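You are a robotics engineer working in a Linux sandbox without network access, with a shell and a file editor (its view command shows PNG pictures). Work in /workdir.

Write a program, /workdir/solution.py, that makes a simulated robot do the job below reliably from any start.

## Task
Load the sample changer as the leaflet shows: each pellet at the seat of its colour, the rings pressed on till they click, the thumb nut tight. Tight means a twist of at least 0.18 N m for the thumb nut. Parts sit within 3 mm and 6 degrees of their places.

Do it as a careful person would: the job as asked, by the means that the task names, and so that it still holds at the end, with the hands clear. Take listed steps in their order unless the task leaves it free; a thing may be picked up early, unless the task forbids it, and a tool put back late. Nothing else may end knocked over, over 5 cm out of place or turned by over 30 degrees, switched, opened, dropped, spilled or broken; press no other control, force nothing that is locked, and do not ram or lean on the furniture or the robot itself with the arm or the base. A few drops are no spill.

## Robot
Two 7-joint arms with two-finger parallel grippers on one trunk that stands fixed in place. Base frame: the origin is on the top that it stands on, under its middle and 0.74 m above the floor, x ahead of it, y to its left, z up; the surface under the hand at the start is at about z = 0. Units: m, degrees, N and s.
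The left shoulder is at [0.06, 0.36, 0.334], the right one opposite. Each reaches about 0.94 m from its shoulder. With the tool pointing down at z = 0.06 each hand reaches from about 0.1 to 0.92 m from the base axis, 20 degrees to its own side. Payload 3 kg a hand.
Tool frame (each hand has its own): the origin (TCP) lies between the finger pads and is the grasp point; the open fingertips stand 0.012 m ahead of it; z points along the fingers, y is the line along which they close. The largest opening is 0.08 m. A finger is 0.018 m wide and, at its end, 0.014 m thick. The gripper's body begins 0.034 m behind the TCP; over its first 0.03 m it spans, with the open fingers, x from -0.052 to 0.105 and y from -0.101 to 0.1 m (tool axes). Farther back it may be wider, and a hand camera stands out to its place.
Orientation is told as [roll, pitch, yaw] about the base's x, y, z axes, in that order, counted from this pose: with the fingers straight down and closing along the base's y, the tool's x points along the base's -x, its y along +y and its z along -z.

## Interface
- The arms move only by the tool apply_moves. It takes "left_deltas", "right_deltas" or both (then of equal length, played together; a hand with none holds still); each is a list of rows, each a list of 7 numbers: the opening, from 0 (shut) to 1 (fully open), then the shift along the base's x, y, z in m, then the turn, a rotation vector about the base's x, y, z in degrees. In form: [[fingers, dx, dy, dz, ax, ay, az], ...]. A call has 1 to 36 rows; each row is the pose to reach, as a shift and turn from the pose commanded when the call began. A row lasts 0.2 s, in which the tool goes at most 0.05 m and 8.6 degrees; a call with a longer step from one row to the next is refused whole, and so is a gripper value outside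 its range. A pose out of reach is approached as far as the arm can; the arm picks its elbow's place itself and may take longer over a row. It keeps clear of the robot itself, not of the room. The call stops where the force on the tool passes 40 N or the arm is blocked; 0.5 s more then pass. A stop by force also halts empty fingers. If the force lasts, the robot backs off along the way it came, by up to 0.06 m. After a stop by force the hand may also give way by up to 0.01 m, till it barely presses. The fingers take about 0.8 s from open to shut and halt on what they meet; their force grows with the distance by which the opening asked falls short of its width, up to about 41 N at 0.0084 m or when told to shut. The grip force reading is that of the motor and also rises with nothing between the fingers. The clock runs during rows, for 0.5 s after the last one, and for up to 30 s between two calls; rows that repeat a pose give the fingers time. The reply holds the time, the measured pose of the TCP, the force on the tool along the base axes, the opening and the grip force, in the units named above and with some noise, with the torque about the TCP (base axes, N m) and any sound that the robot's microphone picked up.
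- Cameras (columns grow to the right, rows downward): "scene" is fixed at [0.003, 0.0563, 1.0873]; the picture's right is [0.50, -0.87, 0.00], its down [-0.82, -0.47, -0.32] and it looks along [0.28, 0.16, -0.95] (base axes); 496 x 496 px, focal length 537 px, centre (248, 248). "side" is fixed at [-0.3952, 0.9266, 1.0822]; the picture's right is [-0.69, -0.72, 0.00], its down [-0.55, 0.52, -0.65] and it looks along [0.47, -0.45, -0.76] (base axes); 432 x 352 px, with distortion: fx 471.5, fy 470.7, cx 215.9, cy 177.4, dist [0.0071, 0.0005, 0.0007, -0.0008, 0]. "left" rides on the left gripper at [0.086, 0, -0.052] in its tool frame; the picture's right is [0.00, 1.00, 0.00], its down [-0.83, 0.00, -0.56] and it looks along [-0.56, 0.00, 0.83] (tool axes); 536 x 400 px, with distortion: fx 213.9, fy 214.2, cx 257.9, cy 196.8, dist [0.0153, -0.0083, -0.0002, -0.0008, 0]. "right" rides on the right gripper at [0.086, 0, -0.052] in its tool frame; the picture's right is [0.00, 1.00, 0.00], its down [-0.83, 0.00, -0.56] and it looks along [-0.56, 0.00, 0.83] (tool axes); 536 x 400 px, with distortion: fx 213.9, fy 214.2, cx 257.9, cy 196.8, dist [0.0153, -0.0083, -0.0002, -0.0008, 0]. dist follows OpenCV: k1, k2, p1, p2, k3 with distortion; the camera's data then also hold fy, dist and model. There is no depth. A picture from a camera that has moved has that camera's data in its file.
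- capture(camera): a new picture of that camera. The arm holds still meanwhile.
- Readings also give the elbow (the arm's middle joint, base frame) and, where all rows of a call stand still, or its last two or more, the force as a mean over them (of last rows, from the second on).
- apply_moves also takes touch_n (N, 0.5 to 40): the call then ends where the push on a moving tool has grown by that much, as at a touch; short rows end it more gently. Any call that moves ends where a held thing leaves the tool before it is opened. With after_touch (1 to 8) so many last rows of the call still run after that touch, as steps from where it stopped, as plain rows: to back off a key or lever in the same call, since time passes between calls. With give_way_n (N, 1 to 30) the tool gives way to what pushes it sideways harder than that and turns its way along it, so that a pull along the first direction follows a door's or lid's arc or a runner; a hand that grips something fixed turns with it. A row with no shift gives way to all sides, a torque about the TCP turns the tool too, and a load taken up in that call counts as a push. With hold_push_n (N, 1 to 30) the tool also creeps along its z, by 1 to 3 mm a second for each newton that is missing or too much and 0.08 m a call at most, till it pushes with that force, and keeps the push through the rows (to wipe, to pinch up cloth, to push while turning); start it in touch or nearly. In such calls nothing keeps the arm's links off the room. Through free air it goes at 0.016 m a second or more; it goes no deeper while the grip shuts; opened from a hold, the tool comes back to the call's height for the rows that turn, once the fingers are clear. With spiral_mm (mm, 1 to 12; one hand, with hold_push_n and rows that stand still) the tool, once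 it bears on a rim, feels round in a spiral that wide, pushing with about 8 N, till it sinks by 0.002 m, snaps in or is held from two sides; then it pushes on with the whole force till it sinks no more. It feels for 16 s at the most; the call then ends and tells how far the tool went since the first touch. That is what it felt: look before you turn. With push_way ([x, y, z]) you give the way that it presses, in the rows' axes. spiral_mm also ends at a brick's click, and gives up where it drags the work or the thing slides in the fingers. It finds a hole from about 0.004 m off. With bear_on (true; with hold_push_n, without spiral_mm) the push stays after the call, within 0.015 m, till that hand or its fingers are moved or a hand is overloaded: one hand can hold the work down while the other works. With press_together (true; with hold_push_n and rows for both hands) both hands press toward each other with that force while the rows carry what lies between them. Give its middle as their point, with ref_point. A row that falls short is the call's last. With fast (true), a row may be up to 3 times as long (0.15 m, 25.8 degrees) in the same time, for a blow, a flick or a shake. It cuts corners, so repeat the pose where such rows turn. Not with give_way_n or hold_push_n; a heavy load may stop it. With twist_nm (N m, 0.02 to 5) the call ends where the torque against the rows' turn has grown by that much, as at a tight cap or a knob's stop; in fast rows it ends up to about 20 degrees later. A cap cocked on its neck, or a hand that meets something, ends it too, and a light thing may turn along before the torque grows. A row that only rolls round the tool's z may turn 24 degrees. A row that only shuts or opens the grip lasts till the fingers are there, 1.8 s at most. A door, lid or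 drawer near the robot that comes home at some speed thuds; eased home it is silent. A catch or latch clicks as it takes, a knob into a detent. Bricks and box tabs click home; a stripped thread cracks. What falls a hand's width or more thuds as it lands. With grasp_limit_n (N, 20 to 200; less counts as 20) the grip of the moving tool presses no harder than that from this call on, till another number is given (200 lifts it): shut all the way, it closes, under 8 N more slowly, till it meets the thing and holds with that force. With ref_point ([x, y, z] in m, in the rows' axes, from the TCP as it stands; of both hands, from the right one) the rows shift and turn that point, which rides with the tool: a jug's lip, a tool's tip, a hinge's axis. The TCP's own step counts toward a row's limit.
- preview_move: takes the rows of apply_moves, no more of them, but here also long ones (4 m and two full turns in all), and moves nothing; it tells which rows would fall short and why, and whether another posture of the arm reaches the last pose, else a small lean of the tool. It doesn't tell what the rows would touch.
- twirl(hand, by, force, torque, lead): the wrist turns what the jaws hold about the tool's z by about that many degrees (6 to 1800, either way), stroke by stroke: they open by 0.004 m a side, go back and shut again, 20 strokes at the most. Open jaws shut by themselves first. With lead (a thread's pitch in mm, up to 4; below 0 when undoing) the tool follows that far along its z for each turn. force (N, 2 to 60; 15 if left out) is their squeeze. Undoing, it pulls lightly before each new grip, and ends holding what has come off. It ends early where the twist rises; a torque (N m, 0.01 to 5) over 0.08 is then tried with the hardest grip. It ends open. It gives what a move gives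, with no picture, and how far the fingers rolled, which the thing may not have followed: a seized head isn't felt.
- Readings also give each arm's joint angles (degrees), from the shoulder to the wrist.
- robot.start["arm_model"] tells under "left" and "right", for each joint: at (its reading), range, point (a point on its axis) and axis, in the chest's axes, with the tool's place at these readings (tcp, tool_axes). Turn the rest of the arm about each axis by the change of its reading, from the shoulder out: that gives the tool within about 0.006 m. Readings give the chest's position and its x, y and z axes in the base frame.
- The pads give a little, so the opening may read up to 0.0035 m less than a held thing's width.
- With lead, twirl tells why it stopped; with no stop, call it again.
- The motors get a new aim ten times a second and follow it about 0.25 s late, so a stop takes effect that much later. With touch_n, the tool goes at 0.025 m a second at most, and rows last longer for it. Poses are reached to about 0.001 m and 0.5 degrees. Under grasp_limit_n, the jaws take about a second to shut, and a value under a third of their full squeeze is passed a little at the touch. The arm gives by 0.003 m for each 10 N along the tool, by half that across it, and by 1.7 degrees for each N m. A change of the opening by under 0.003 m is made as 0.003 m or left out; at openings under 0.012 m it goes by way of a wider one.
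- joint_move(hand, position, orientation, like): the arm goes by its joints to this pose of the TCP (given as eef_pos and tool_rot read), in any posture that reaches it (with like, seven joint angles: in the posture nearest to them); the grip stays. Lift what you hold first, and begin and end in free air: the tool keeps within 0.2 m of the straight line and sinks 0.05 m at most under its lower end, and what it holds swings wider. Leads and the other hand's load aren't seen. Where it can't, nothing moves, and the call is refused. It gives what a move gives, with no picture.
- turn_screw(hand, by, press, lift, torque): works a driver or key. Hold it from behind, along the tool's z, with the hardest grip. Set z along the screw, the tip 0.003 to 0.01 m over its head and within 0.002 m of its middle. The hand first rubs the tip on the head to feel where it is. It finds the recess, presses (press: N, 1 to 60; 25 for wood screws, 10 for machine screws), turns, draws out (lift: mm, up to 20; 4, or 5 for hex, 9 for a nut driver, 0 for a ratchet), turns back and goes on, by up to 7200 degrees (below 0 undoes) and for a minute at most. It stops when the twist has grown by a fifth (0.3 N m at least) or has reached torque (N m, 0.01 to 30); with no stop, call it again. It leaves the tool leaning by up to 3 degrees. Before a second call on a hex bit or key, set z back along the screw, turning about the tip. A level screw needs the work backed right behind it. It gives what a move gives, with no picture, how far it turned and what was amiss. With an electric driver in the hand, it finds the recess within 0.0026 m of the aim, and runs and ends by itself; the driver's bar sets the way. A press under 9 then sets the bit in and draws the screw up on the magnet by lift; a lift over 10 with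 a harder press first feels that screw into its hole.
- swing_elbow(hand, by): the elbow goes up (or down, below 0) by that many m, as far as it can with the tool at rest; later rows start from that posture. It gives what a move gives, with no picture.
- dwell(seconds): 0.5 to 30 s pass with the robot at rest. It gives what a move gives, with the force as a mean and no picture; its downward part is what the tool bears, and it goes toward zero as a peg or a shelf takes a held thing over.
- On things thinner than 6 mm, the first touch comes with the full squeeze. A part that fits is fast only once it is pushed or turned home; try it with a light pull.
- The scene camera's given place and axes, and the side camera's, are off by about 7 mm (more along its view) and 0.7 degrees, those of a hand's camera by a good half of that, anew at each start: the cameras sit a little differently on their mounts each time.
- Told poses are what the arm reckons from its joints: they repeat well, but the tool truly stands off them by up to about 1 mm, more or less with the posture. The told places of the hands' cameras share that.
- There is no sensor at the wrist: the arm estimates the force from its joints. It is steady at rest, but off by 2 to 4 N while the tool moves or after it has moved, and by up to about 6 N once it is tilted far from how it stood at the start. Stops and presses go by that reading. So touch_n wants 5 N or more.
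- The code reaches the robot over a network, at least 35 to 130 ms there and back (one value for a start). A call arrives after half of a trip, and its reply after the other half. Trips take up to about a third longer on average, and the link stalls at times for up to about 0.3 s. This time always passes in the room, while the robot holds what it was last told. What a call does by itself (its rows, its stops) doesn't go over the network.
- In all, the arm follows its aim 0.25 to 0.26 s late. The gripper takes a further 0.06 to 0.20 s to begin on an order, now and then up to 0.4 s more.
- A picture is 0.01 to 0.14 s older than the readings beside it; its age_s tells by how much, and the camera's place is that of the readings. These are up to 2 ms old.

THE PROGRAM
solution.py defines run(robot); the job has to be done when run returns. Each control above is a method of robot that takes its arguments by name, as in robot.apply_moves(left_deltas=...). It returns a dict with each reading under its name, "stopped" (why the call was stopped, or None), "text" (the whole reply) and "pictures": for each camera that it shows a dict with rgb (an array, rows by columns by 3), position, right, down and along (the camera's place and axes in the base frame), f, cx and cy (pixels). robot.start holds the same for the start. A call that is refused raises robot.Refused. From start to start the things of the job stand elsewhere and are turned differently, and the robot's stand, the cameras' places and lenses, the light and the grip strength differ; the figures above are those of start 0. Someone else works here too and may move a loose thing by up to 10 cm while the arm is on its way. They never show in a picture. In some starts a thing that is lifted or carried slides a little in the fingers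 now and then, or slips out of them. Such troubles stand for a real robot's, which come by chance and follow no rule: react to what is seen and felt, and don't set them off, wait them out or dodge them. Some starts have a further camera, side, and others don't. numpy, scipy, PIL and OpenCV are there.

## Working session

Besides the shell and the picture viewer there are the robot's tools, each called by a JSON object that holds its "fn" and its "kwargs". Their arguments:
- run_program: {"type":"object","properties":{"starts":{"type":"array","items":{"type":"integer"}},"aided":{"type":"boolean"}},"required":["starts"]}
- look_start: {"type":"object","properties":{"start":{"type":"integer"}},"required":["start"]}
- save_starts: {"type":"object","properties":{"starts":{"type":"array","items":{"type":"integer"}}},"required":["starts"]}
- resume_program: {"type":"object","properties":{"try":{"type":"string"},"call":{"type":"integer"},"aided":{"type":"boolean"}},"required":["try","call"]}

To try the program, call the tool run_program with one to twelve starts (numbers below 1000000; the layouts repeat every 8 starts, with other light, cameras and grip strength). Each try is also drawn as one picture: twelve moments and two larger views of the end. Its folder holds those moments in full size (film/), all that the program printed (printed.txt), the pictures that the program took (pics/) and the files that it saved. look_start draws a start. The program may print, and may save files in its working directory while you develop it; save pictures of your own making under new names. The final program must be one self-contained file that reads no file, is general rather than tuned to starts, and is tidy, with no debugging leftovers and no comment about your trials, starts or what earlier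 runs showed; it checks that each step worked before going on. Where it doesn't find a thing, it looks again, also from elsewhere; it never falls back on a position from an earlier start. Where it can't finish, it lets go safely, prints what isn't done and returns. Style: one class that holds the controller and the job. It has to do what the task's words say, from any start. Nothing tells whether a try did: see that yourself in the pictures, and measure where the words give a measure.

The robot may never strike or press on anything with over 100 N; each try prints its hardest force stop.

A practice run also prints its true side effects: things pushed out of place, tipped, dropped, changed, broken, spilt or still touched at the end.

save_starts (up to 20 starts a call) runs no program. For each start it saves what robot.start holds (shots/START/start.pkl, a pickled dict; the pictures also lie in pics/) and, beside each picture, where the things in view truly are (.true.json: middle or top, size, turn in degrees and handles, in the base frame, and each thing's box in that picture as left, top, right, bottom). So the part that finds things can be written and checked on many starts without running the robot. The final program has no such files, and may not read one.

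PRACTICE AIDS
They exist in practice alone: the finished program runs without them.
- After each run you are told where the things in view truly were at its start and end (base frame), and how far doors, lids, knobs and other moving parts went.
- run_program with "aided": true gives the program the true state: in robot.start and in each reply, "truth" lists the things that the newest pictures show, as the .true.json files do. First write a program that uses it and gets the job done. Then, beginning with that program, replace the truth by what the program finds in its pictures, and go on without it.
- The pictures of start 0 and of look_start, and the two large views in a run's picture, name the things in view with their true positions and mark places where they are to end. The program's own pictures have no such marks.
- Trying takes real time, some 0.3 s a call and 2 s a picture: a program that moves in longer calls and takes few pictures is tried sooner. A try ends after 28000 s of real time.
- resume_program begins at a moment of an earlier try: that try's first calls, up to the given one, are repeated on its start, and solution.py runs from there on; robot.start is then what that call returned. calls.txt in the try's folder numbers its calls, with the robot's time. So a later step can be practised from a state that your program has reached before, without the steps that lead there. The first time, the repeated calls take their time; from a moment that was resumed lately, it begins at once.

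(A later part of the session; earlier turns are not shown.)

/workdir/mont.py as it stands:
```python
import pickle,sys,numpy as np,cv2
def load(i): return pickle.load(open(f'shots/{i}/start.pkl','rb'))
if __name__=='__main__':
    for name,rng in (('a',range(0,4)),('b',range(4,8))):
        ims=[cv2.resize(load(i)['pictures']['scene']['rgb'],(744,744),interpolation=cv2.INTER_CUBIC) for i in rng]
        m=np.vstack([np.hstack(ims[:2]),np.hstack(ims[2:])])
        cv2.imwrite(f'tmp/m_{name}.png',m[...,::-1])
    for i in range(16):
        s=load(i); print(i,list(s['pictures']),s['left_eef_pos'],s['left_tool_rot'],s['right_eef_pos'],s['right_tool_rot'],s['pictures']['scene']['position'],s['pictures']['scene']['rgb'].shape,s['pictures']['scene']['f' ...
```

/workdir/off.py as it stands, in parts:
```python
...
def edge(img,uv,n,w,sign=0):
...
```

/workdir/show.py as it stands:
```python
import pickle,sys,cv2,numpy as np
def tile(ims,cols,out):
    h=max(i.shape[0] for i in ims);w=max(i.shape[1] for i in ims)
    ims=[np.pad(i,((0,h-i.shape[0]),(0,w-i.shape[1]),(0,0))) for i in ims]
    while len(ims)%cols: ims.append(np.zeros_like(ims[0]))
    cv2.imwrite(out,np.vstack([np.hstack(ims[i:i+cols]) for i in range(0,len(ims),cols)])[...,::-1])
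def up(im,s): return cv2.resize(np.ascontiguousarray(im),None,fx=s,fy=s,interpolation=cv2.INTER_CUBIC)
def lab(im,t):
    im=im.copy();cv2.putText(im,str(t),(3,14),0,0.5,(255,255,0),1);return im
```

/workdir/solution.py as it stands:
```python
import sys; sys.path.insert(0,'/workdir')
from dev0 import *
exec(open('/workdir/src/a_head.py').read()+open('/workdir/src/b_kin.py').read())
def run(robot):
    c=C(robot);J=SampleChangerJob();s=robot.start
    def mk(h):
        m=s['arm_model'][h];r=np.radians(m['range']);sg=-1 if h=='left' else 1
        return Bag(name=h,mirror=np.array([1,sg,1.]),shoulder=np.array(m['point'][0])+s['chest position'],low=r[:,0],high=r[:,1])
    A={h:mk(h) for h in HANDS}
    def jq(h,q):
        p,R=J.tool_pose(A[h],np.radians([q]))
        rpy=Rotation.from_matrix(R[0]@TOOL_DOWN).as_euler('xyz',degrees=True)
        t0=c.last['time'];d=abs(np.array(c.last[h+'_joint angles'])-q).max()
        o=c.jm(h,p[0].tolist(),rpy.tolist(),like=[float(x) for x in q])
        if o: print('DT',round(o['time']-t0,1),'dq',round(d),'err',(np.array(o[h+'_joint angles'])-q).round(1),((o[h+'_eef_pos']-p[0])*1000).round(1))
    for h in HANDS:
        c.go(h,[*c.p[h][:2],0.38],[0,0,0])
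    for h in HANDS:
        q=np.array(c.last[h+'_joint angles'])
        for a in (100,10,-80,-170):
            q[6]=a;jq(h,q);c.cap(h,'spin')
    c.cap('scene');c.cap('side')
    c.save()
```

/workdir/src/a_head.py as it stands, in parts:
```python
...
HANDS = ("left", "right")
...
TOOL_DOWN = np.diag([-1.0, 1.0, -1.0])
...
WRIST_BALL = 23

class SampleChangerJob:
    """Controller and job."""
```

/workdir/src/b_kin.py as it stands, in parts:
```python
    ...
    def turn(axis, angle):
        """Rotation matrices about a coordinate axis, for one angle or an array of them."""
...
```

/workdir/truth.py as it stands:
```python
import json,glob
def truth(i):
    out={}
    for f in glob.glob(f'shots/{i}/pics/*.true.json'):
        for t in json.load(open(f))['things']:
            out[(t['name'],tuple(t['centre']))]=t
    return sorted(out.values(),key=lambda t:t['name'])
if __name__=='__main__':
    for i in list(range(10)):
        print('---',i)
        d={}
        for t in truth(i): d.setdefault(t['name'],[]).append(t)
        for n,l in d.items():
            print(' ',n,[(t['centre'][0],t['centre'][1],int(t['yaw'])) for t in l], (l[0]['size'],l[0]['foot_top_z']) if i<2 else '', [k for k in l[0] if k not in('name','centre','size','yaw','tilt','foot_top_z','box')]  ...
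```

View /workdir/tmp/a.png

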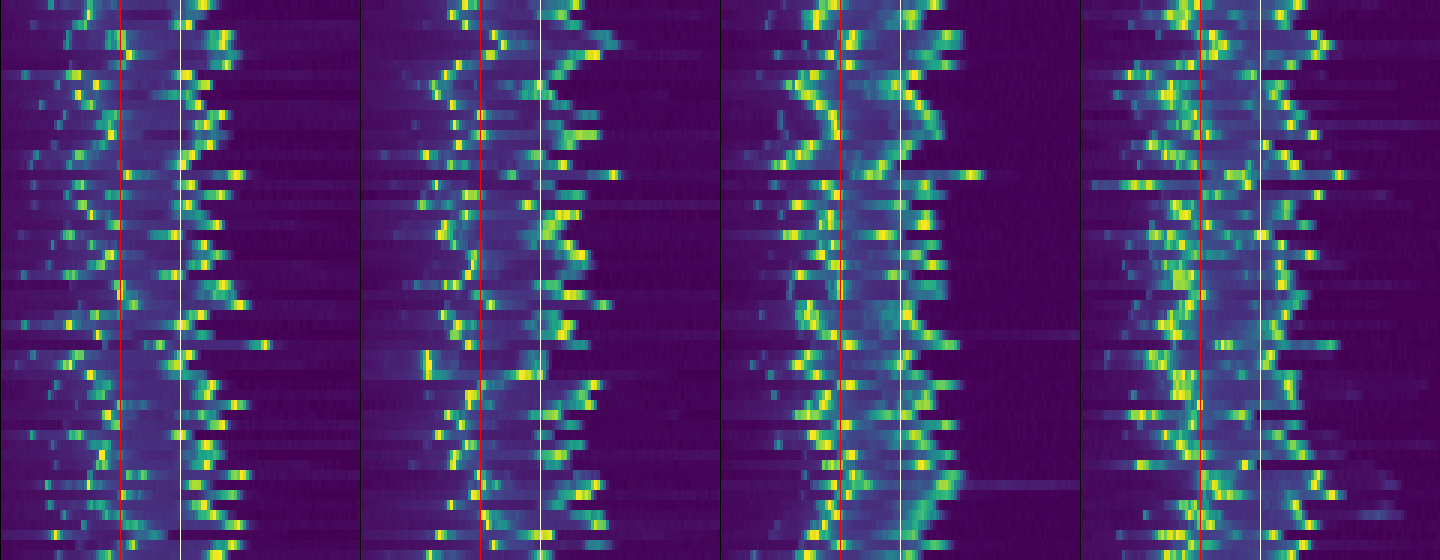

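```bash
cd /workdir; cat > src/c_view.py <<'E'

    # ---------------------------------------------------------------- pictures

    @staticmethod
    def white_balance(rgb):
        """Channel gains that make grey things grey, from the two commonest tints: grey and the blue top."""
        logs = np.log(cv2.GaussianBlur(rgb.astype(np.float32), (0, 0), 1.5).reshape(-1, 3) + 4)
        tint = logs[:, 2] - logs[:, 0]
        casts = np.arange(-0.3, 0.3, 0.005)
        sample = tint[::7, None]
        grey = np.exp(-((sample - casts) / 0.04) ** 2).mean(0)
        blue = np.exp(-((sample - casts - TABLE_TINT) / 0.06) ** 2).mean(0)
        cast = casts[np.argmax(np.log(grey + 0.004) + np.log(blue + 0.004) - ((casts + 0.04) / 0.2) ** 2)]
        neutral = np.median(logs[abs(tint - cast) < 0.05] - logs[abs(tint - cast) < 0.05, 1:2], axis=0)
        return np.exp(neutral.mean() - neutral).astype(np.float32)

    @staticmethod
    def camera_axes(picture):
        u, _, vt = np.linalg.svd(np.array([picture["right"], picture["down"], picture["along"]]).T)
        return u @ vt

    def make_view(self, name, picture):
        """A picture with its camera's pose, its edges and the pixels that the robot doesn't hide."""
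        if name not in self.gains:
            self.gains[name] = self.white_balance(picture["rgb"])
        image = picture["rgb"].astype(np.float32) * self.gains[name]
        view = Bag(name=name, image=image, smooth=cv2.GaussianBlur(image, (0, 0), 0.7),
                   pos=np.array(picture["position"]), rot=self.camera_axes(picture),
                   focal=np.array([picture["f"], picture.get("fy", picture["f"])]),
                   centre=np.array([picture["cx"], picture["cy"]]) - 0.5,
                   dist=np.array(picture.get("dist", np.zeros(5))))
        if name in HANDS:
            arm = self.arms[name]
            view.tool_pos, view.tool_rot = arm.pos.copy(), view.rot @ arm.mount_rot.T
            self.pose_camera(view, arm.calibration)
        view.flow = self.edge_field(view.smooth)
        view.clear = self.unhidden(view)
        return view

    def pose_camera(self, view, calibration):
        """Sets a hand camera's pose from the tool's, with a small shift and turn of the camera on its mount."""
        arm = self.arms[view.name]
        view.pos = view.tool_pos + view.tool_rot @ (arm.mount_pos + calibration[:3])
        view.rot = view.tool_rot @ Rotation.from_rotvec(calibration[3:]).as_matrix() @ arm.mount_rot

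    @staticmethod
    def edge_field(image):
        """Per pixel a complex number: twice the gradient's angle, and a length that tends to 1 on edges."""
        root = np.sqrt(image.clip(0) + 6)
        grad = cv2.Sobel(root, -1, 1, 0, scale=1 / 8) + 1j * cv2.Sobel(root, -1, 0, 1, scale=1 / 8)
        field = (grad ** 2).sum(2)
        return (field / (abs(field) + EDGE_FLOOR ** 2)).astype(np.complex64)

    @staticmethod
    def project(view, points):
        """Pixel column and row of points; far outside the picture for those beside or behind the camera."""
        local = (points - view.pos) @ view.rot
        depth = np.maximum(local[..., 2], 1e-6)
        x, y = local[..., 0] / depth, local[..., 1] / depth
        x, y = x.clip(-2, 2), y.clip(-2, 2)
        k1, k2, p1, p2, k3 = view.dist
        r2 = x * x + y * y
        scale = 1 + r2 * (k1 + r2 * (k2 + r2 * k3))
        bent = np.stack([x * scale + 2 * p1 * x * y + p2 * (r2 + 2 * x * x),
                         y * scale + p1 * (r2 + 2 * y * y) + 2 * p2 * x * y], -1)
        return np.where(local[..., 2:] > 1e-6, bent * view.focal + view.centre, -100.0)

    @staticmethod
    def rays(view, pixels):
        matrix = np.array([[view.focal[0], 0, view.centre[0]], [0, view.focal[1], view.centre[1]], [0, 0, 1]])
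        flat = cv2.undistortPoints(np.array(pixels, float).reshape(-1, 1, 2), matrix, view.dist)[:, 0]
        rays = np.c_[flat, np.ones(len(flat))] @ view.rot.T
        return rays / np.linalg.norm(rays, axis=1)[:, None]

    @staticmethod
    def sample(image, pixels):
        """Interpolated values of an image at an array of pixels; zero outside."""
        if np.iscomplexobj(image):
            pair = SampleChangerJob.sample(image.view(np.float32).reshape(image.shape + (2,)), pixels)
            return pair[..., 0] + 1j * pair[..., 1]
        flat = pixels.reshape(-1, 2).astype(np.float32)
        padded = np.vstack([flat, np.zeros((-len(flat) % 1024 or 1024, 2), np.float32)]).reshape(-1, 1024, 2)
        values = cv2.remap(image, padded, None, cv2.INTER_LINEAR)
        return values.reshape((-1,) + image.shape[2:])[:len(flat)].reshape(pixels.shape[:-1] + image.shape[2:])

    def unhidden(self, view):
        """1 for the pixels that no part of the robot covers, else 0."""
        centres, radii = [STAND_BALLS[:, :3]], [STAND_BALLS[:, 3]]
        for arm in self.arms.values():
            own = arm.name == view.name
            body, size = self.balls(arm, arm.q[None])
            fingers = self.finger_balls(arm.width, fine=own)
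            keep = slice(WRIST_BALL if own else None)
            centres += [body[0, keep], arm.foot[:, :3], arm.pos + fingers[:, :3] @ arm.rot.T]
            radii += [size[keep], arm.foot[:, 3], fingers[:, 3]]
        centres, radii = np.vstack(centres) - view.pos, np.concatenate(radii)
        outside = np.linalg.norm(centres, axis=1) > radii + 0.005
        centres, radii = centres[outside], radii[outside]
        rows, cols = view.image.shape[:2]
        grid = np.stack(np.meshgrid(np.arange(1.5, cols, 4), np.arange(1.5, rows, 4)), -1)
        along = self.rays(view, grid) @ centres.T
        hidden = ((along > 0) & ((centres ** 2).sum(1) - along ** 2 < radii ** 2)).any(1)
        clear = cv2.resize((~hidden).reshape(grid.shape[:2]).astype(np.float32), None, fx=4, fy=4)[:rows, :cols]
        clear[:2] = clear[-2:] = clear[:, :2] = clear[:, -2:] = 0
        return np.ascontiguousarray(clear)

    @staticmethod
    def finger_balls(width, fine=False):
        """Balls that enclose both fingers at an opening, in the tool frame."""
        balls = (FINGER_OUTLINE if fine else FINGER_BALLS) + [0, width / 2, 0, 0]
        return np.vstack([balls, balls * [1, -1, 1, 1]])

    @staticmethod
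    def grid(centre, half, step, z):
        """Points of a level square; the first index runs along y, the second along x."""
        line = np.arange(-half, half + step / 2, step)
        x, y = np.meshgrid(centre[0] + line, centre[1] + line)
        return np.stack([x, y, np.full_like(x, z)], -1)

    @staticmethod
    def grain(view, points):
        """The length on a level surface that one pixel spans at these points, along the line of sight."""
        sight = points - view.pos
        depth = np.maximum(sight @ view.rot[:, 2], 0)
        return np.sqrt(depth * np.linalg.norm(sight, axis=-1)) * np.linalg.norm(sight, axis=-1) / (
            np.maximum(-sight[..., 2], 1e-3) * view.focal[0])

    # ---------------------------------------------------------------- table, wall and leaflet

    def table_seen(self, views, points):
        """Per point, in how many views the table's top shows behind it, and in how many something else."""
        table, other = np.zeros(points.shape[:-1], np.float32), np.zeros(points.shape[:-1], np.float32)
        for view in views:
            logs = np.log(cv2.medianBlur(view.smooth, 5) + 4)
            tint = logs[..., 2] - logs[..., 0]
            green = logs[..., 1] - (logs[..., 0] + logs[..., 2]) / 2
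            blue = (abs(tint - TABLE_TINT - 0.04) < 0.19) & (abs(green) < 0.1)
            blue = cv2.morphologyEx(blue.astype(np.float32), cv2.MORPH_OPEN, np.ones((7, 7), np.uint8))
            pixels = self.project(view, points)
            steep = (view.pos[2] - points[..., 2]) > 0.22 * np.linalg.norm(view.pos - points, axis=-1)
            usable = (self.sample(view.clear, pixels) > 0.99) & steep
            shows = self.sample(blue, pixels) > 0.5
            table += usable & shows
            other += usable & ~shows
        return table, other

    def find_wall(self, views):
        """Fits the table's top to the views; the wall stands along its far edge."""
        step = 0.01
        points = self.grid((0.3, 0), 1.3, step, 0)
        table, other = self.table_seen(views, points)
        evidence = np.minimum(table, 2) - 0.25 * np.minimum(other, 3) * (table == 0)
        middle = (len(points) - 1) / 2
        best = -np.inf
        for degrees in np.arange(-80, 80, 1.0):
            matrix = cv2.getRotationMatrix2D((middle, middle), degrees, 1)
            box = tuple(int(round(side / step)) for side in TABLE_SIZE)
            score = cv2.boxFilter(cv2.warpAffine(evidence.astype(np.float32), matrix, evidence.shape), -1, box,
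                                  borderType=cv2.BORDER_CONSTANT)
            _, top, _, place = cv2.minMaxLoc(score)
            if top > best:
                best = top
                axes = self.turn("z", np.radians(degrees))
                self.table = Bag(axes=axes, centre=[0.3, 0, 0] + axes @ np.r_[np.array(place) - middle, 0] * step)

    def on_table(self, points, margin=0.0):
        local = (points - self.table.centre) @ self.table.axes
        return (abs(local[..., :2]) < np.array(TABLE_SIZE) / 2 - margin).all(-1)

    def find_leaflet(self, views):
        """Finds the leaning sheet as the slope behind which no view shows the table, with free air round it."""
        step, (width, depth, height) = 0.008, LEAFLET_SIZE
        levels = np.linspace(0.01, height - 0.02, 6)
        free = []
        for z in levels:
            points = self.grid((0, 0), 0.8, step, z) @ self.table.axes.T + self.table.centre
            free.append((self.table_seen(views, points)[0] > 0).astype(np.float32))
        patch = self.grid((0, 0), 0.32, step, 0)
        best = -np.inf
        for angle in np.radians(np.arange(-40, 40.1, 2.0)):
            local = patch @ self.turn("z", angle)
            score = 0
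            for z, layer in zip(levels, free):
                ahead, beside = z * depth / height - local[..., 0], abs(local[..., 1]) - width / 2
                sheet = (abs(ahead + 0.012) < 0.008) & (beside < -0.008)
                front = (abs(ahead - 0.016) < 0.008) & (beside < 0)
                sides = (abs(ahead + 0.012) < 0.02) & (abs(beside - 0.02) < 0.012)
                kernel = front / front.sum() + 0.5 * sides / sides.sum() - 1.5 * sheet / sheet.sum()
                score = score + cv2.filter2D(layer, -1, kernel.astype(np.float32), borderType=cv2.BORDER_CONSTANT)
            foot = self.grid((0, 0), 0.8, step, 0)
            score[(abs(foot[..., 0]) > TABLE_SIZE[0] / 2 - depth) | (abs(foot[..., 1]) > TABLE_SIZE[1] / 2)] = -9
            _, top, _, (col, row) = cv2.minMaxLoc(score)
            if top > best:
                best = top
                leaflet = Bag(axes=self.table.axes @ self.turn("z", angle), score=top / len(levels),
                              foot=self.table.centre + self.table.axes @ foot[row, col])
        self.leaflet = leaflet if leaflet.score > 0.4 else None
E
cat > src/a_const.py <<'E'
# Balls for one finger, with y counted from its pad: a coarse set to plan with, a close one to mask pictures.
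FINGER_BALLS = np.array([[0, 0.007, 0.002, 0.0115], [0, 0.01, -0.012, 0.013], [0, 0.02, -0.027, 0.017]])
FINGER_OUTLINE = np.array(
    [[x, 0.0075, z, 0.009] for x in (-0.004, 0.004) for z in (0.007, -0.002, -0.009)]
    + [[x, y, z, 0.012] for x in (-0.004, 0.004) for y, z in ((0.014, -0.017), (0.022, -0.027), (0.03, -0.036))])
# The stand between the arms with its mast, and the foot of an arm as seen from below its shoulder.
STAND_BALLS = np.array(
    [[0, 0, z, 0.054] for z in (0.02, 0.055)] + [[x, 0, 0.1, 0.038] for x in (-0.08, -0.045, -0.01, 0.025, 0.056)]
    + [[-0.207 * (z - 0.1), 0, z, 0.028] for z in np.arange(0.13, 0.86, 0.035)] + [[-0.13, 0, 0.93, 0.09]])
FOOT_BALLS = np.array([[0, 0, 0.03, 0.08], [0, 0, 0.1, 0.072], [-0.07, 0.035, 0.03, 0.075],
                       [-0.07, -0.035, 0.03, 0.075]])

TABLE_SIZE = (0.85, 1.36)
TABLE_TINT = 0.33
LEAFLET_SIZE = (0.42, 0.179, 0.237)
EDGE_FLOOR = 0.2
E
python - <<'E'
s=open('/workdir/src/a_head.py').read()
i=s.index('\n\nclass SampleChangerJob')
open('/workdir/src/a_head.py','w').write(s[:i])
open('/workdir/src/a_init.py','w').write('''

class SampleChangerJob:
    """Controller and job."""

    def __init__(self, robot):
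        self.robot = robot
        self.gains = {}
        self.table = self.leaflet = self.changer = None
        self.parts = []
        start = robot.start
        self.arms = {}
        for name in HANDS:
            model = start["arm_model"][name]
            limits = np.radians(model["range"])
            shoulder = np.array(model["point"][0]) + start["chest position"]
            self.arms[name] = Bag(name=name, mirror=np.array([1, -1 if name == "left" else 1, 1.0]),
                                  shoulder=shoulder, low=limits[:, 0], high=limits[:, 1],
                                  foot=FOOT_BALLS + [shoulder[0], shoulder[1], 0, 0],
                                  calibration=np.zeros(6), calibrated=False, held=None, fingers=1.0)
        self.read(start)
        for arm in self.arms.values():
            picture = start["pictures"][arm.name]
            arm.mount_pos = arm.rot.T @ (np.array(picture["position"]) - arm.pos)
            arm.mount_rot = arm.rot.T @ self.camera_axes(picture)

    def read(self, reply):
        """Takes over the readings of a reply."""
        for name, arm in self.arms.items():
            if name + "_eef_pos" in reply:
                arm.pos = np.array(reply[name + "_eef_pos"], float)
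                arm.rot = Rotation.from_euler("xyz", reply[name + "_tool_rot"], degrees=True).as_matrix() @ TOOL_DOWN
                arm.q = np.radians(reply[name + "_joint angles"])
                arm.width = reply[name + "_gripper_width"]
                arm.force = np.array(reply[name + "_ft_force"], float)
        return reply
''')
E
cat > build.py <<'E'
import sys,os
ORDER=['a_head','a_const','a_init','b_kin','c_view','d_find','e_plan','f_move','g_job']
def source(): return ''.join(open(f'/workdir/src/{n}.py').read() for n in ORDER if os.path.exists(f'/workdir/src/{n}.py'))
if __name__=='__main__':
    open('/workdir/solution.py','w').write(source())
E
cat > lib.py <<'E'
import sys;sys.path.insert(0,'/workdir')
import build,pickle,time,json,glob
open('/workdir/tmp/cur.py','w').write(build.source())
exec(compile(build.source(),'/workdir/tmp/cur.py','exec'))
from show import tile,up,lab
from mont import load
from truth import truth
np.set_printoptions(suppress=True,linewidth=200,precision=4)
RUNS=[48,1,2,3,12,29,14,15]
def job(i):
    return SampleChangerJob(Bag(start=load(i),Refused=RuntimeError))
def start_views(J): return [J.make_view(n,p) for n,p in J.robot.start['pictures'].items()]
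def log_views(J,run):
    out=[]
    for l in pickle.load(open(f'/workdir/runs/{run}/log.pkl','rb')):
        J.read(l['state']);v=J.make_view(l['cam'],l['pic']);v.tag=l['tag'];out.append(v)
    return out
def u8(v,mask=True):
    im=v.image.copy()
    if mask: im[...,0]+=60*(1-v.clear)
    return im.clip(0,255).astype(np.uint8)
def line(J,v,im,P,col,sc=1,closed=False):
    P=np.array(P,float)
    uv=J.project(v,P)
    for a,b in zip(uv[:-1],uv[1:]):
        if min(a.min(),b.min())>-50 and abs(a-b).max()<150: cv2.line(im,tuple(int(x) for x in((a+.5)*sc-.5)*16),tuple(int(x) for x in((b+.5)*sc-.5)*16),col,1,cv2.LINE_AA,4)
def poly(P,n=30):
    P=np.array(P,float);return np.vstack([np.linspace(a,b,n) for a,b in zip(P,np.roll(P,-1,0))])
def draw_room(J,v,im):
    T=J.table;a,b=np.array(TABLE_SIZE)/2
    line(J,v,im,poly([T.centre+T.axes@[x,y,0] for x,y in((a,b),(a,-b),(-a,-b),(-a,b))]),(255,0,0))
    if J.leaflet:
        L=J.leaflet;w,d,h=LEAFLET_SIZE
        line(J,v,im,poly([L.foot+L.axes@p for p in([0,w/2,0],[0,-w/2,0],[d,-w/2,h],[d,w/2,h])]),(0,200,0))
E
cat > t_room.py <<'E'
from lib import *
ims=[]
for i in RUNS:
    J=job(i);V=start_views(J);t=time.time();J.find_wall(V);T0=J.table;t1=time.time();J.find_leaflet(V);L0=J.leaflet;t2=time.time()
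    V2=log_views(J,f'009_start{i}');J.find_wall(V+V2);J.find_leaflet(V+V2)
    f=lambda T:(np.degrees(np.arctan2(T.axes[1,0],T.axes[0,0])).round(),(T.centre@T.axes[:,0]+TABLE_SIZE[0]/2).round(3))
    g=lambda L:L and(np.degrees(np.arctan2(L.axes[1,0],L.axes[0,0])).round(),L.foot[:2].round(3),round(L.score,2))
    print(i,*f(T0),*f(J.table),'|',*(g(L0) or[0]),*g(J.leaflet),round(t1-t,2),round(t2-t1,2))
    if i in(48,2,29,14):
      for v in (V2[2],V2[6],V2[8],V2[9]):
        im=u8(v);draw_room(J,v,im);ims.append(im[::-1,::-1] if v.name in HANDS else im)
tile(ims,4,'tmp/a.png')
E
python t_room.py
```

```text
48 0.0 0.775 0.0 0.775 | 0.0 [0.454 0.354] 0.75 0.0 [0.446 0.356] 0.84 0.11 0.76
1 45.0 0.567 45.0 0.567 | 27.0 [ 0.458 -0.02 ] 0.44 39.0 [ 0.47  -0.076] 0.69 0.12 0.72
2 -45.0 0.567 -45.0 0.567 | -29.0 [0.456 0.085] 0.51 -35.0 [0.467 0.107] 0.7 0.09 0.58
3 -45.0 0.567 -45.0 0.567 | -45.0 [0.465 0.174] 0.57 -39.0 [0.46  0.157] 0.7 0.09 0.65
12 -44.0 0.581 -44.0 0.581 | -50.0 [0.484 0.173] 0.46 -56.0 [0.469 0.192] 0.71 0.28 1.12
29 45.0 0.567 45.0 0.567 | 41.0 [ 0.464 -0.105] 0.49 39.0 [ 0.464 -0.105] 0.57 0.13 0.9
14 -45.0 0.567 -45.0 0.567 | -45.0 [0.535 0.13 ] 0.65 -45.0 [0.535 0.13 ] 0.77 0.19 0.9
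15 -45.0 0.567 -45.0 0.567 | -47.0 [0.564 0.25 ] 0.57 -39.0 [0.542 0.239] 0.69 0.08 0.57
```

View /workdir/tmp/a.png

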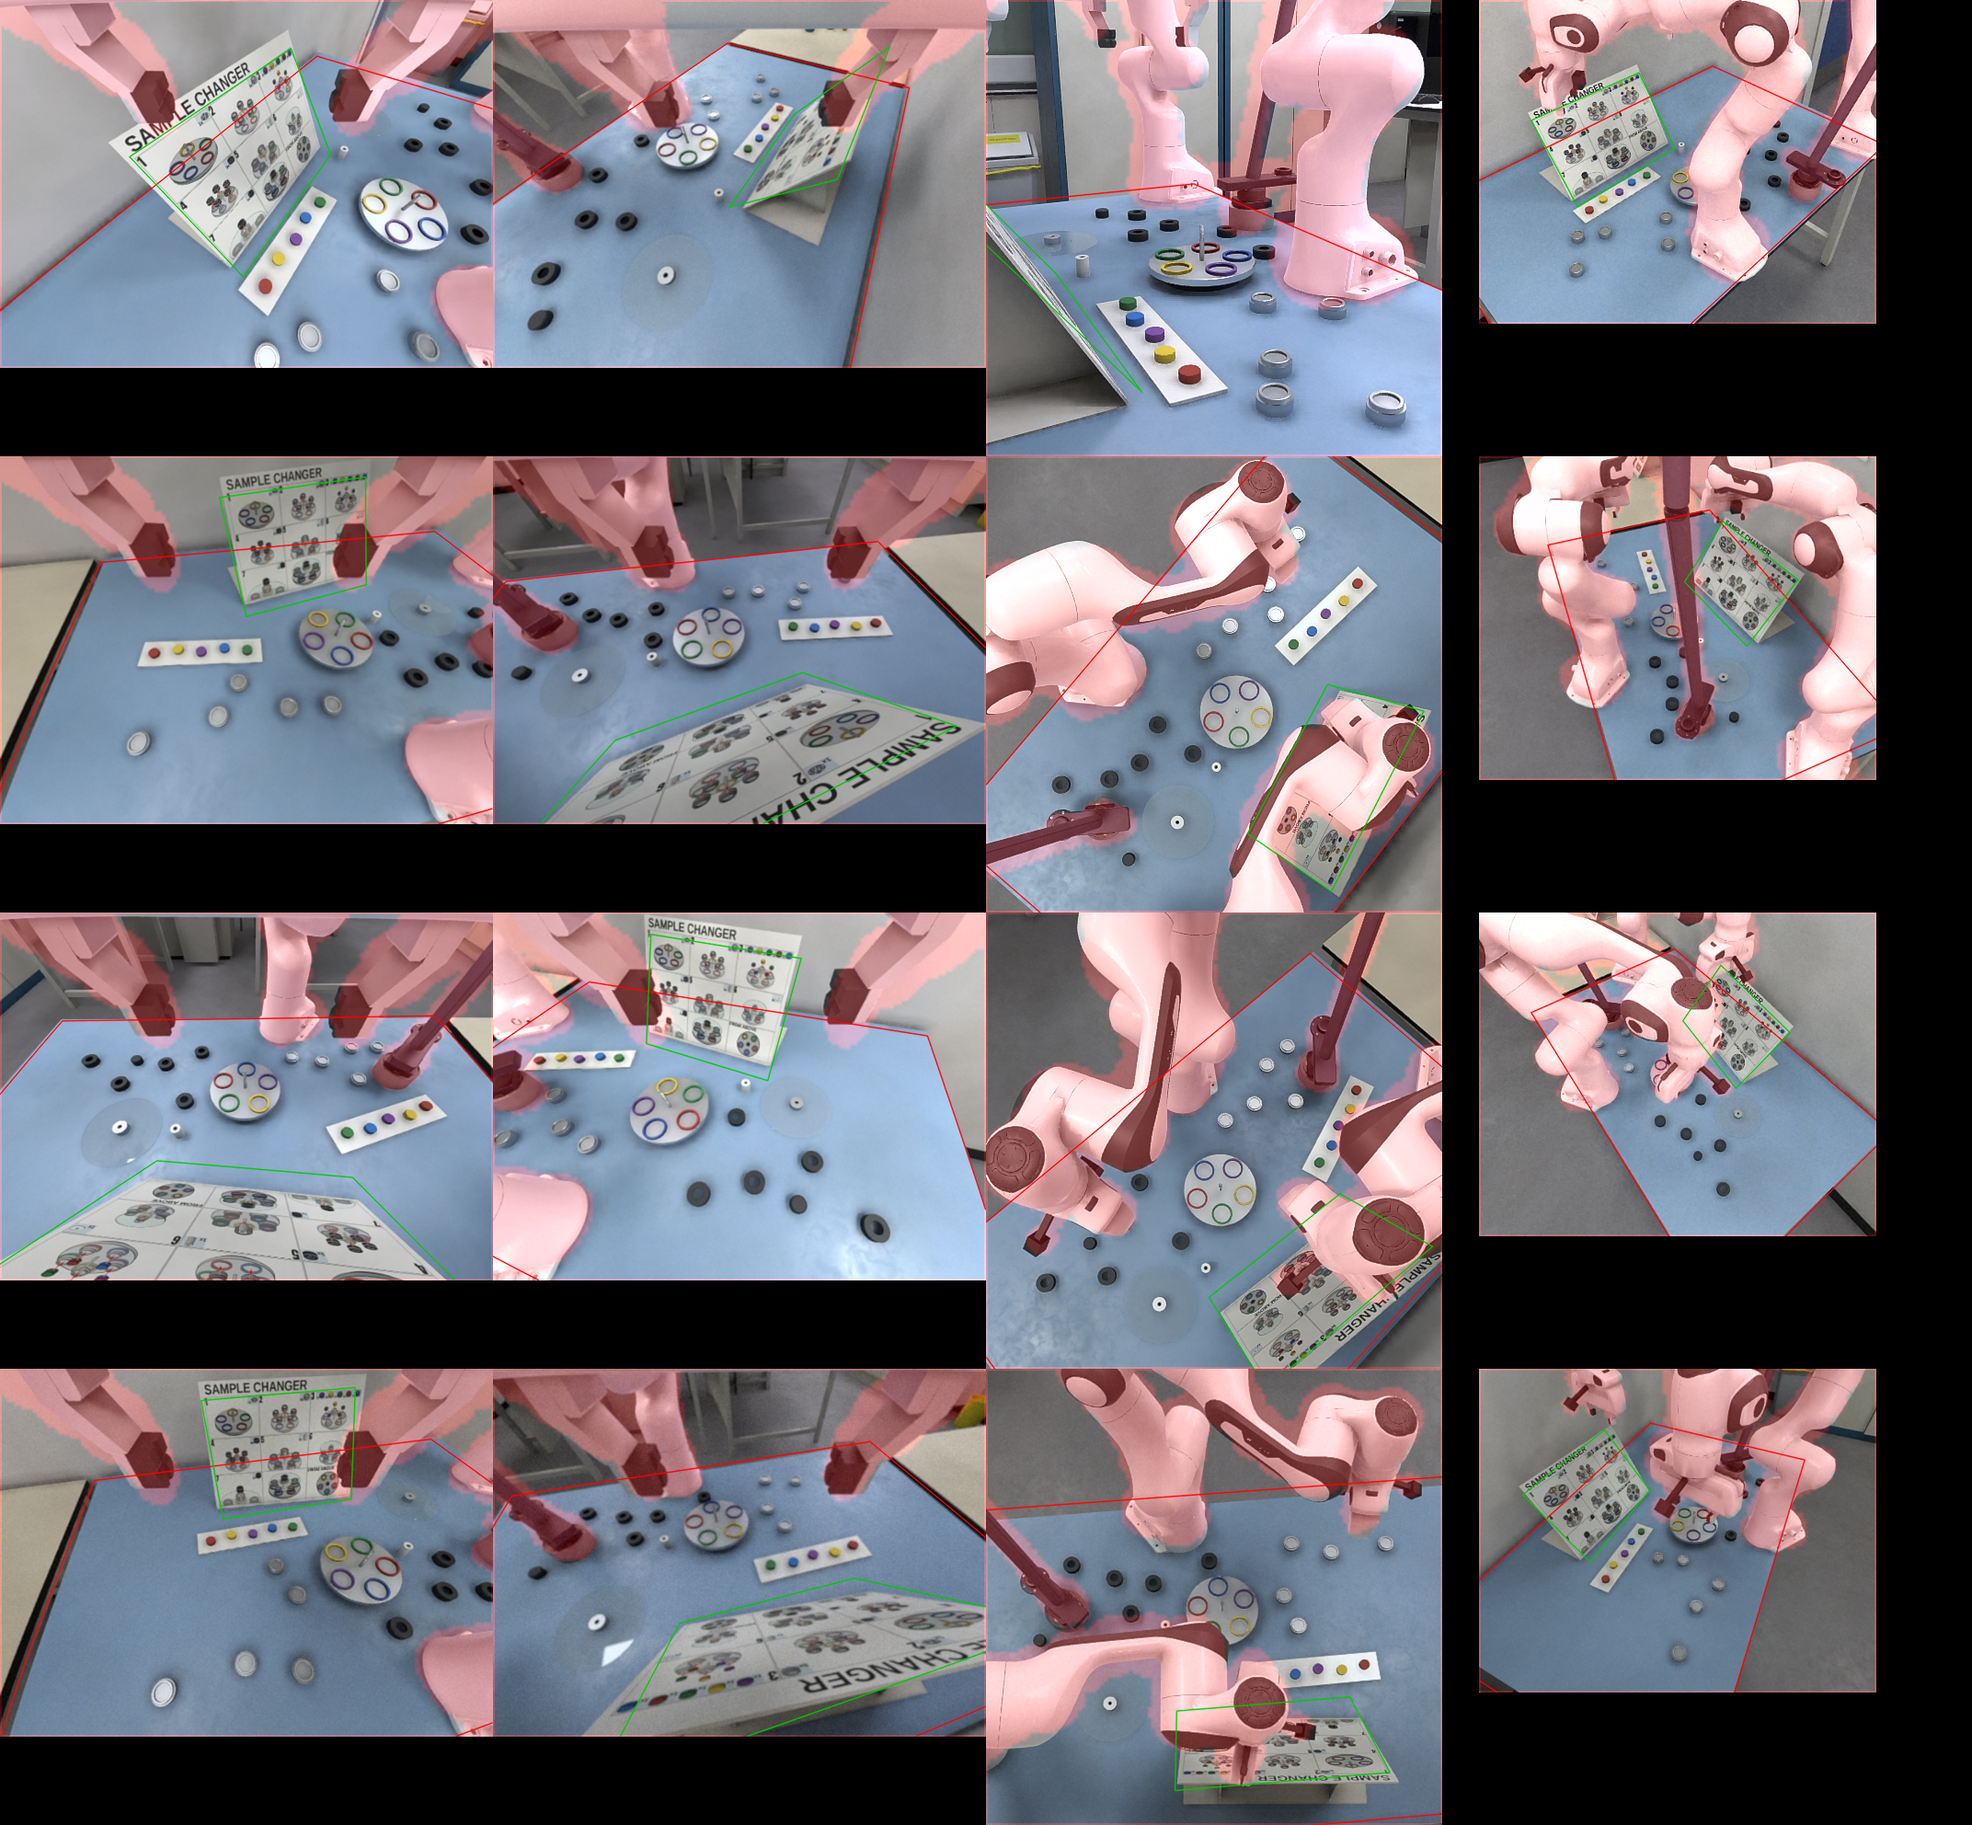

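```bash
cd /workdir; cat > src/d_find.py <<'E'

    # ---------------------------------------------------------------- fitting outlines

    def nearest_edges(self, view, pixels, normals, reach, rising=False):
        """The strongest edge within reach of each pixel along its normal, and its contrast.

        With rising, only steps from a deep colour to a pale one count.
        """
        offsets = np.arange(-reach - 1.5, reach + 1.6, 0.5)
        profile = self.sample(view.smooth, pixels[:, None] + normals[:, None] * offsets[:, None])
        if rising:
            profile = profile.min(2)
            steps = profile[:, 4:] - profile[:, :-4]
        else:
            steps = np.linalg.norm(profile[:, 4:] - profile[:, :-4], axis=2) / np.sqrt(3)
        offsets, rows = offsets[2:-2], np.arange(len(pixels))
        peaks = (steps[:, 1:-1] >= steps[:, 2:]) & (steps[:, 1:-1] > steps[:, :-2])
        best = 1 + (peaks * steps[:, 1:-1] * np.exp(-0.7 * (offsets[1:-1] / reach) ** 2)).argmax(1)
        before, peak, after = steps[rows, best - 1], steps[rows, best], steps[rows, best + 1]
        shift = offsets[best] + 0.25 * ((before - after) / np.minimum(before - 2 * peak + after, -1e-6)).clip(-1, 1)
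        found = pixels + normals * shift[:, None]
        floor = 3 + 0.04 * profile.reshape(len(pixels), -1).mean(1)
        contrast = np.where(peaks[rows, best - 1] & (self.sample(view.clear, found) > 0.99), peak, 0)
        return found, (contrast / floor - 1).clip(0, 1)

    def fit(self, views, outline, image_of, guess, spread, reaches, rising=False):
        """Fits a model's parameters to the edges in some views.

        outline(view, parameters) gives the model's edge points and their directions in its own frame,
        image_of(view, parameters, points) their pixels; spread is how far each parameter may be off.
        Returns the parameters, the share of the unhidden outline that lies on edges, and their errors.
        """
        guess, spread = np.array(guess, float), np.array(spread, float)
        best = guess
        for reach in reaches:
            matches, seen = [], 0
            for view in views:
                points, directions = outline(view, best)
                pixels = image_of(view, best, points)
                along = image_of(view, best, points + 1e-3 * directions) - pixels
                normals = along[:, ::-1] * [-1, 1] / (np.linalg.norm(along, axis=1)[:, None] + 1e-9)
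                found, weights = self.nearest_edges(view, pixels, normals, reach, rising)
                seen += (self.sample(view.clear, pixels) > 0.99).sum()
                use = weights > 0
                matches.append((view, points[use], found[use], normals[use], weights[use]))
            weights = np.concatenate([match[4] for match in matches])

            def misses(parameters):
                return np.concatenate([((image_of(view, parameters, points) - found) * normals).sum(1)
                                       for view, points, found, normals, _ in matches])

            scale = max(0.35, reach / 4)
            for _ in range(4):
                miss = misses(best)
                slopes = np.stack([(misses(best + step) - miss) * 1e3 for step in np.diag(spread) * 1e-3], 1)
                trust = weights / (1 + (miss / scale) ** 2) / (9 * scale ** 2)
                normal = slopes.T @ (slopes * trust[:, None]) + np.eye(len(best))
                best = best - spread * np.linalg.solve(normal, slopes.T @ (trust * miss) + (best - guess) / spread)
        support = (weights * (abs(misses(best)) < 0.8)).sum() / max(seen, 20)
        return best, support, spread * np.sqrt(np.diag(np.linalg.inv(normal)))
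E
cat > t_leaf.py <<'E'
from lib import *
ims=[]
for i in RUNS:
    J=job(i);V=start_views(J)+log_views(J,f'009_start{i}');J.find_wall(V);J.find_leaflet(V);L=J.leaflet
    t=np.linspace(0.02,.98,40);o=np.ones(40)
    P=np.vstack([np.c_[t,0*o,0*o],np.c_[t,o,0*o],np.c_[0*o,t,0*o],np.c_[o,t,0*o]]);D=np.repeat([[1,0,0],[1,0,0],[0,1,0],[0,1,0]],40,0)*1.
    def world(p,P): return np.c_[P[:,1]*p[4],(P[:,0]-.5)*p[3],P[:,1]*p[5]+p[6]]@J.turn('z',p[2]).T+[p[0],p[1],0]
    p=[*(L.foot+L.axes[:,0]*.02)[:2],np.arctan2(L.axes[1,0],L.axes[0,0]),.42,.165,.25,0.002]
    for v in V: v.smooth=cv2.medianBlur(v.image,7)
    p,s,e=J.fit(V,lambda v,p:(P,D),lambda v,p,P:J.project(v,world(p,P)),p,[.03,.03,.1,.02,.03,.03,.003],(14,10,8,6,4,3))
    print(i,p,round(s,2),(p[:2]-L.foot[:2])@L.axes[:2,:2])
    if i in(48,2,29,14):
      for v in (V[6],V[10],V[12],V[13]):
        im=u8(v,0);line(J,v,im,world(p,poly([[0,0,0],[1,0,0],[1,1,0],[0,1,0]])),(255,0,0));ims.append(im[::-1,::-1] if v.name in HANDS else im)
tile(ims[:8],4,'tmp/a.png')
E
python t_leaf.py
```

```text
Traceback (most recent call last):
  File "/workdir/t_leaf.py", line 9, in <module>
    for v in V: v.smooth=cv2.medianBlur(v.image,7)
                         ~~~~~~~~~~~~~~^^^^^^^^^^^
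cv2.error: OpenCV(4.12.0) /io/opencv/modules/imgproc/src/median_blur.simd.hpp:897: error: (-215:Assertion failed) src.depth() == CV_8U && (cn == 1 || cn == 3 || cn == 4) in function 'medianBlur'
```

View /workdir/tmp/a.png

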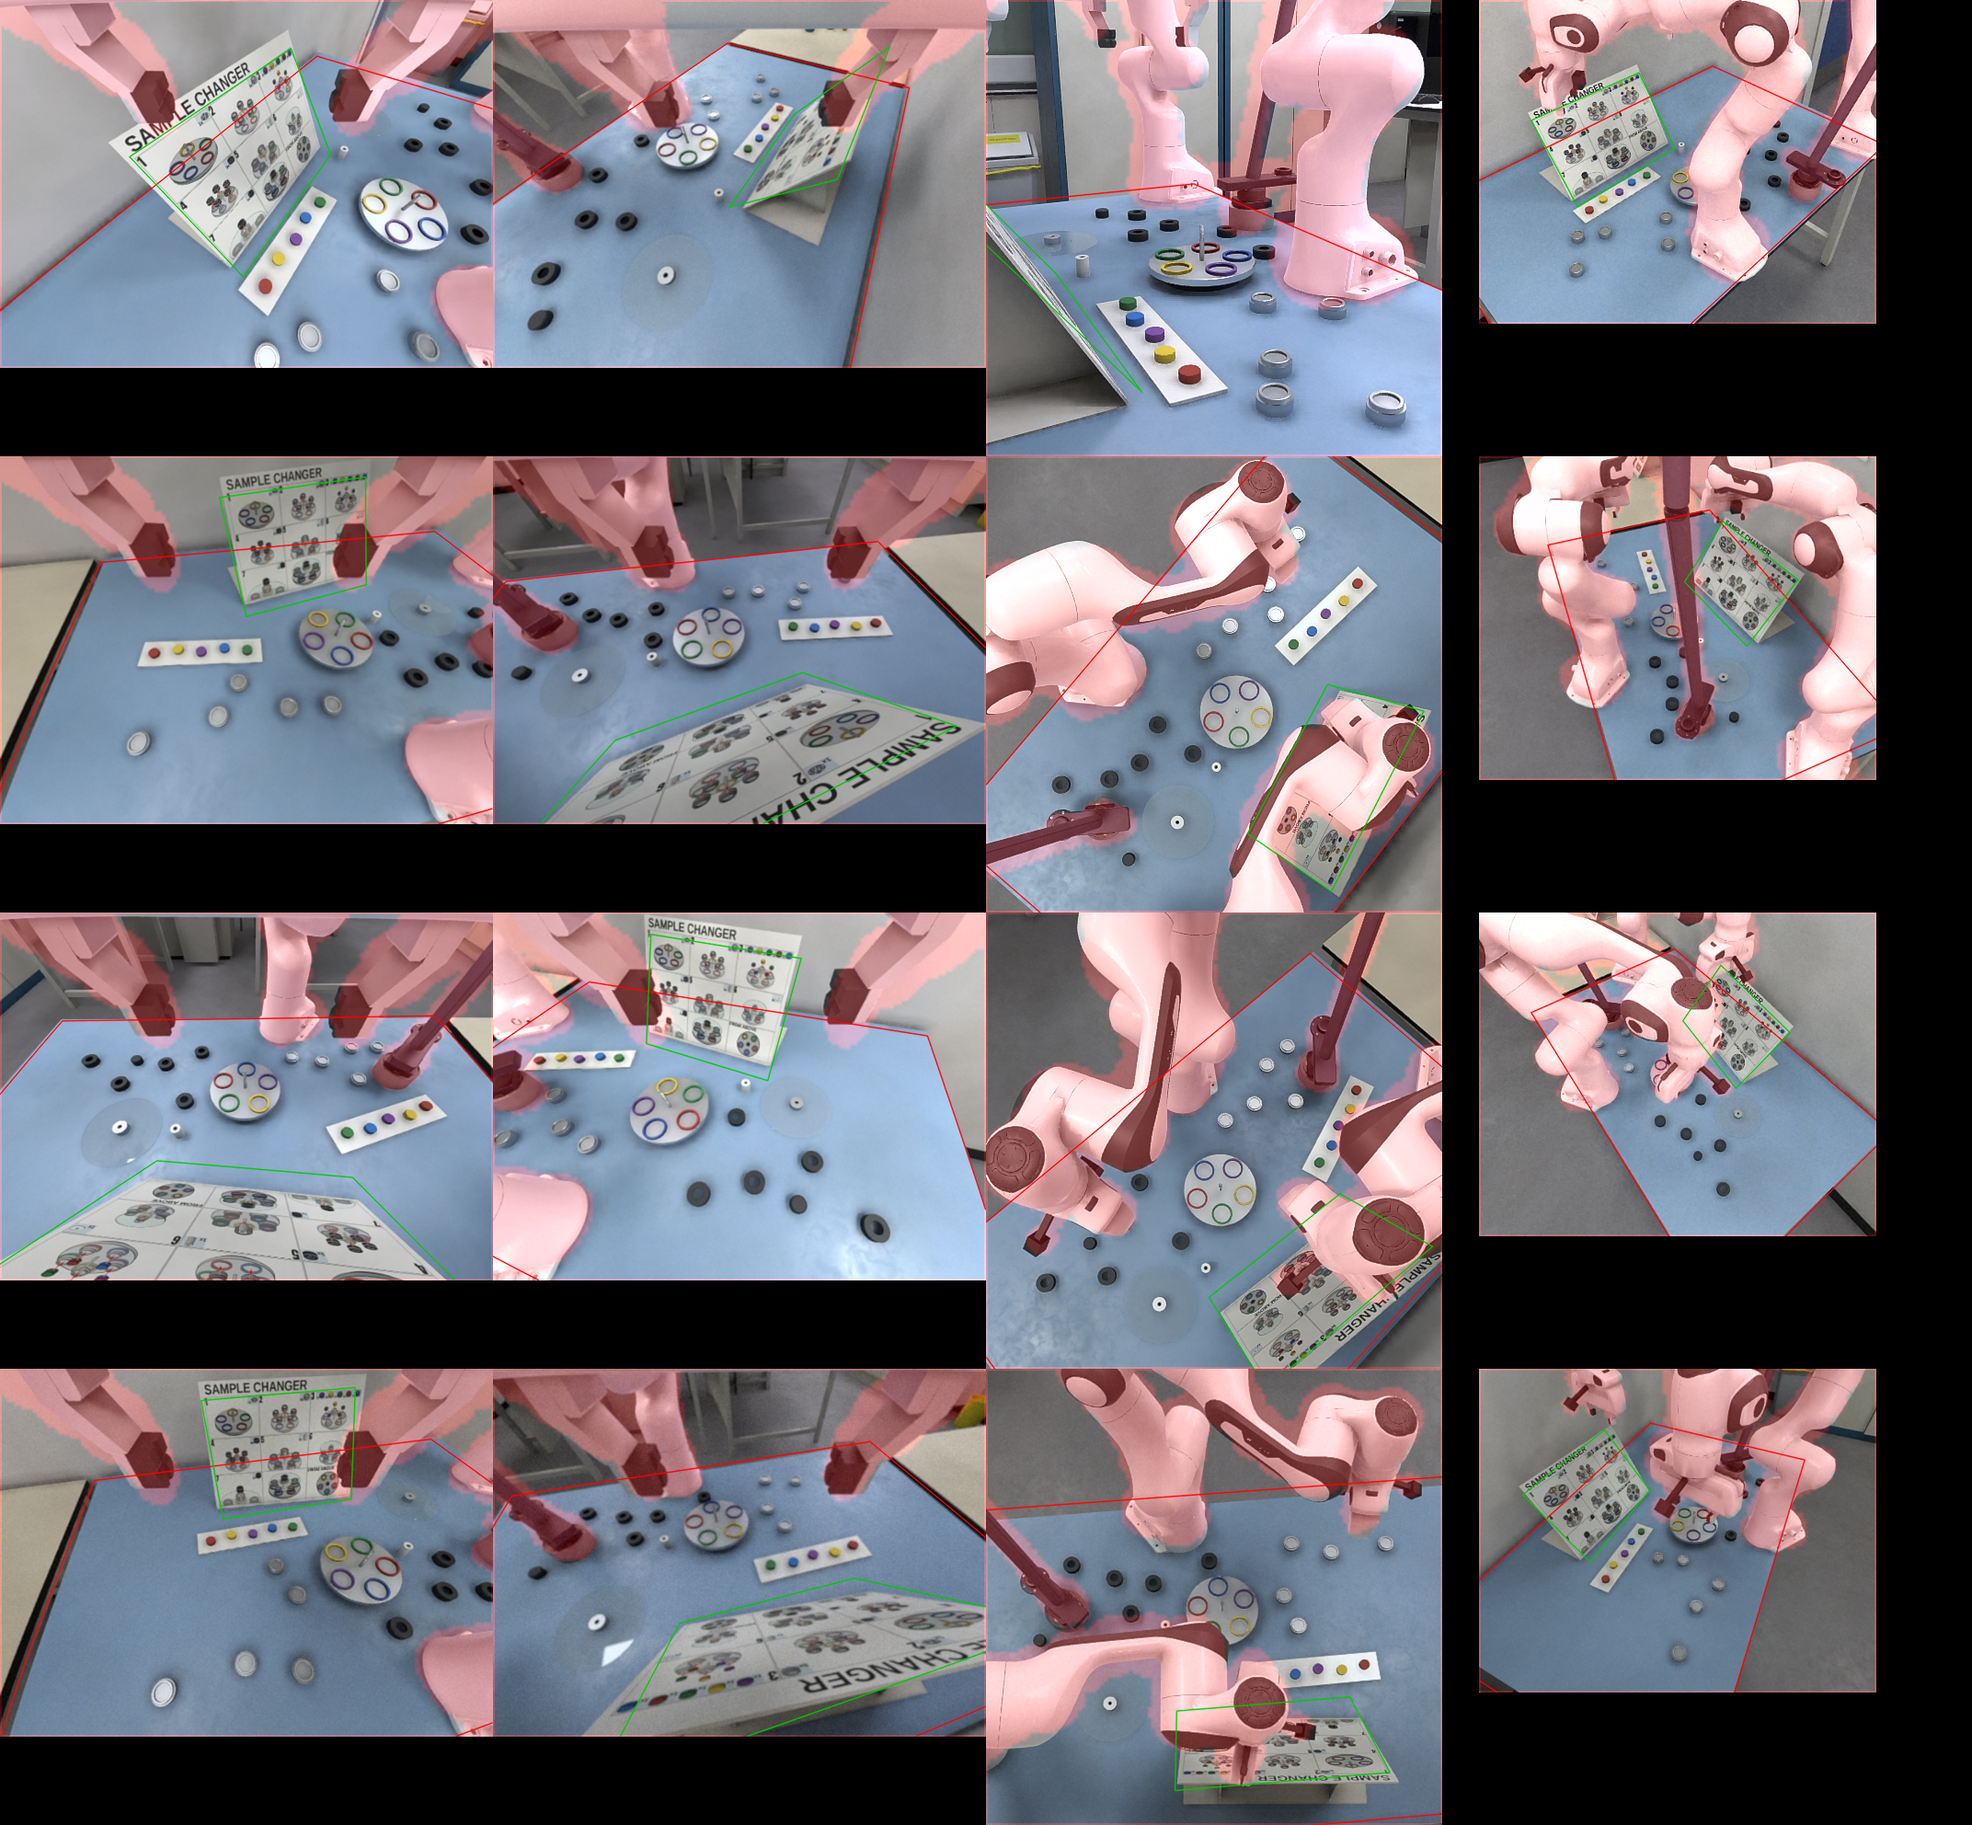

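```bash
cd /workdir; sed -i 's/v.smooth=cv2.medianBlur(v.image,7)/v.smooth=cv2.GaussianBlur(cv2.medianBlur(u8(v,0),7).astype(np.float32),(0,0),.7)/; s/tile(ims\[:8\],4/tile([ims[k] for k in (0,1,4,5,8,9)],3/' t_leaf.py; python t_leaf.py
```

```text
48 [0.4809 0.3575 0.0283 0.4279 0.1418 0.2596 0.0047] 0.34 [0.0349 0.0015]
1 [ 0.5107 -0.0497  0.6844  0.4282  0.1352  0.2383  0.0087] 0.33 [ 0.0486 -0.005 ]
2 [ 0.4915  0.0758 -0.5916  0.4229  0.1437  0.2539  0.0092] 0.42 [ 0.0384 -0.0118]
3 [ 0.486   0.1334 -0.6704  0.4224  0.1485  0.2554  0.0048] 0.38 [ 0.0352 -0.0019]
12 [ 0.4917  0.1624 -0.963   0.4107  0.1494  0.2599  0.0038] 0.44 [0.0375 0.0019]
29 [ 0.4948 -0.0727  0.6818  0.4223  0.1413  0.249   0.0094] 0.39 [0.044  0.0055]
14 [ 0.5561  0.1166 -0.8502  0.4322  0.1479  0.2563  0.0033] 0.39 [0.0247 0.0056]
15 [ 0.5677  0.2221 -0.6779  0.4255  0.1531  0.2589  0.0085] 0.46 [0.0307 0.0031]
```

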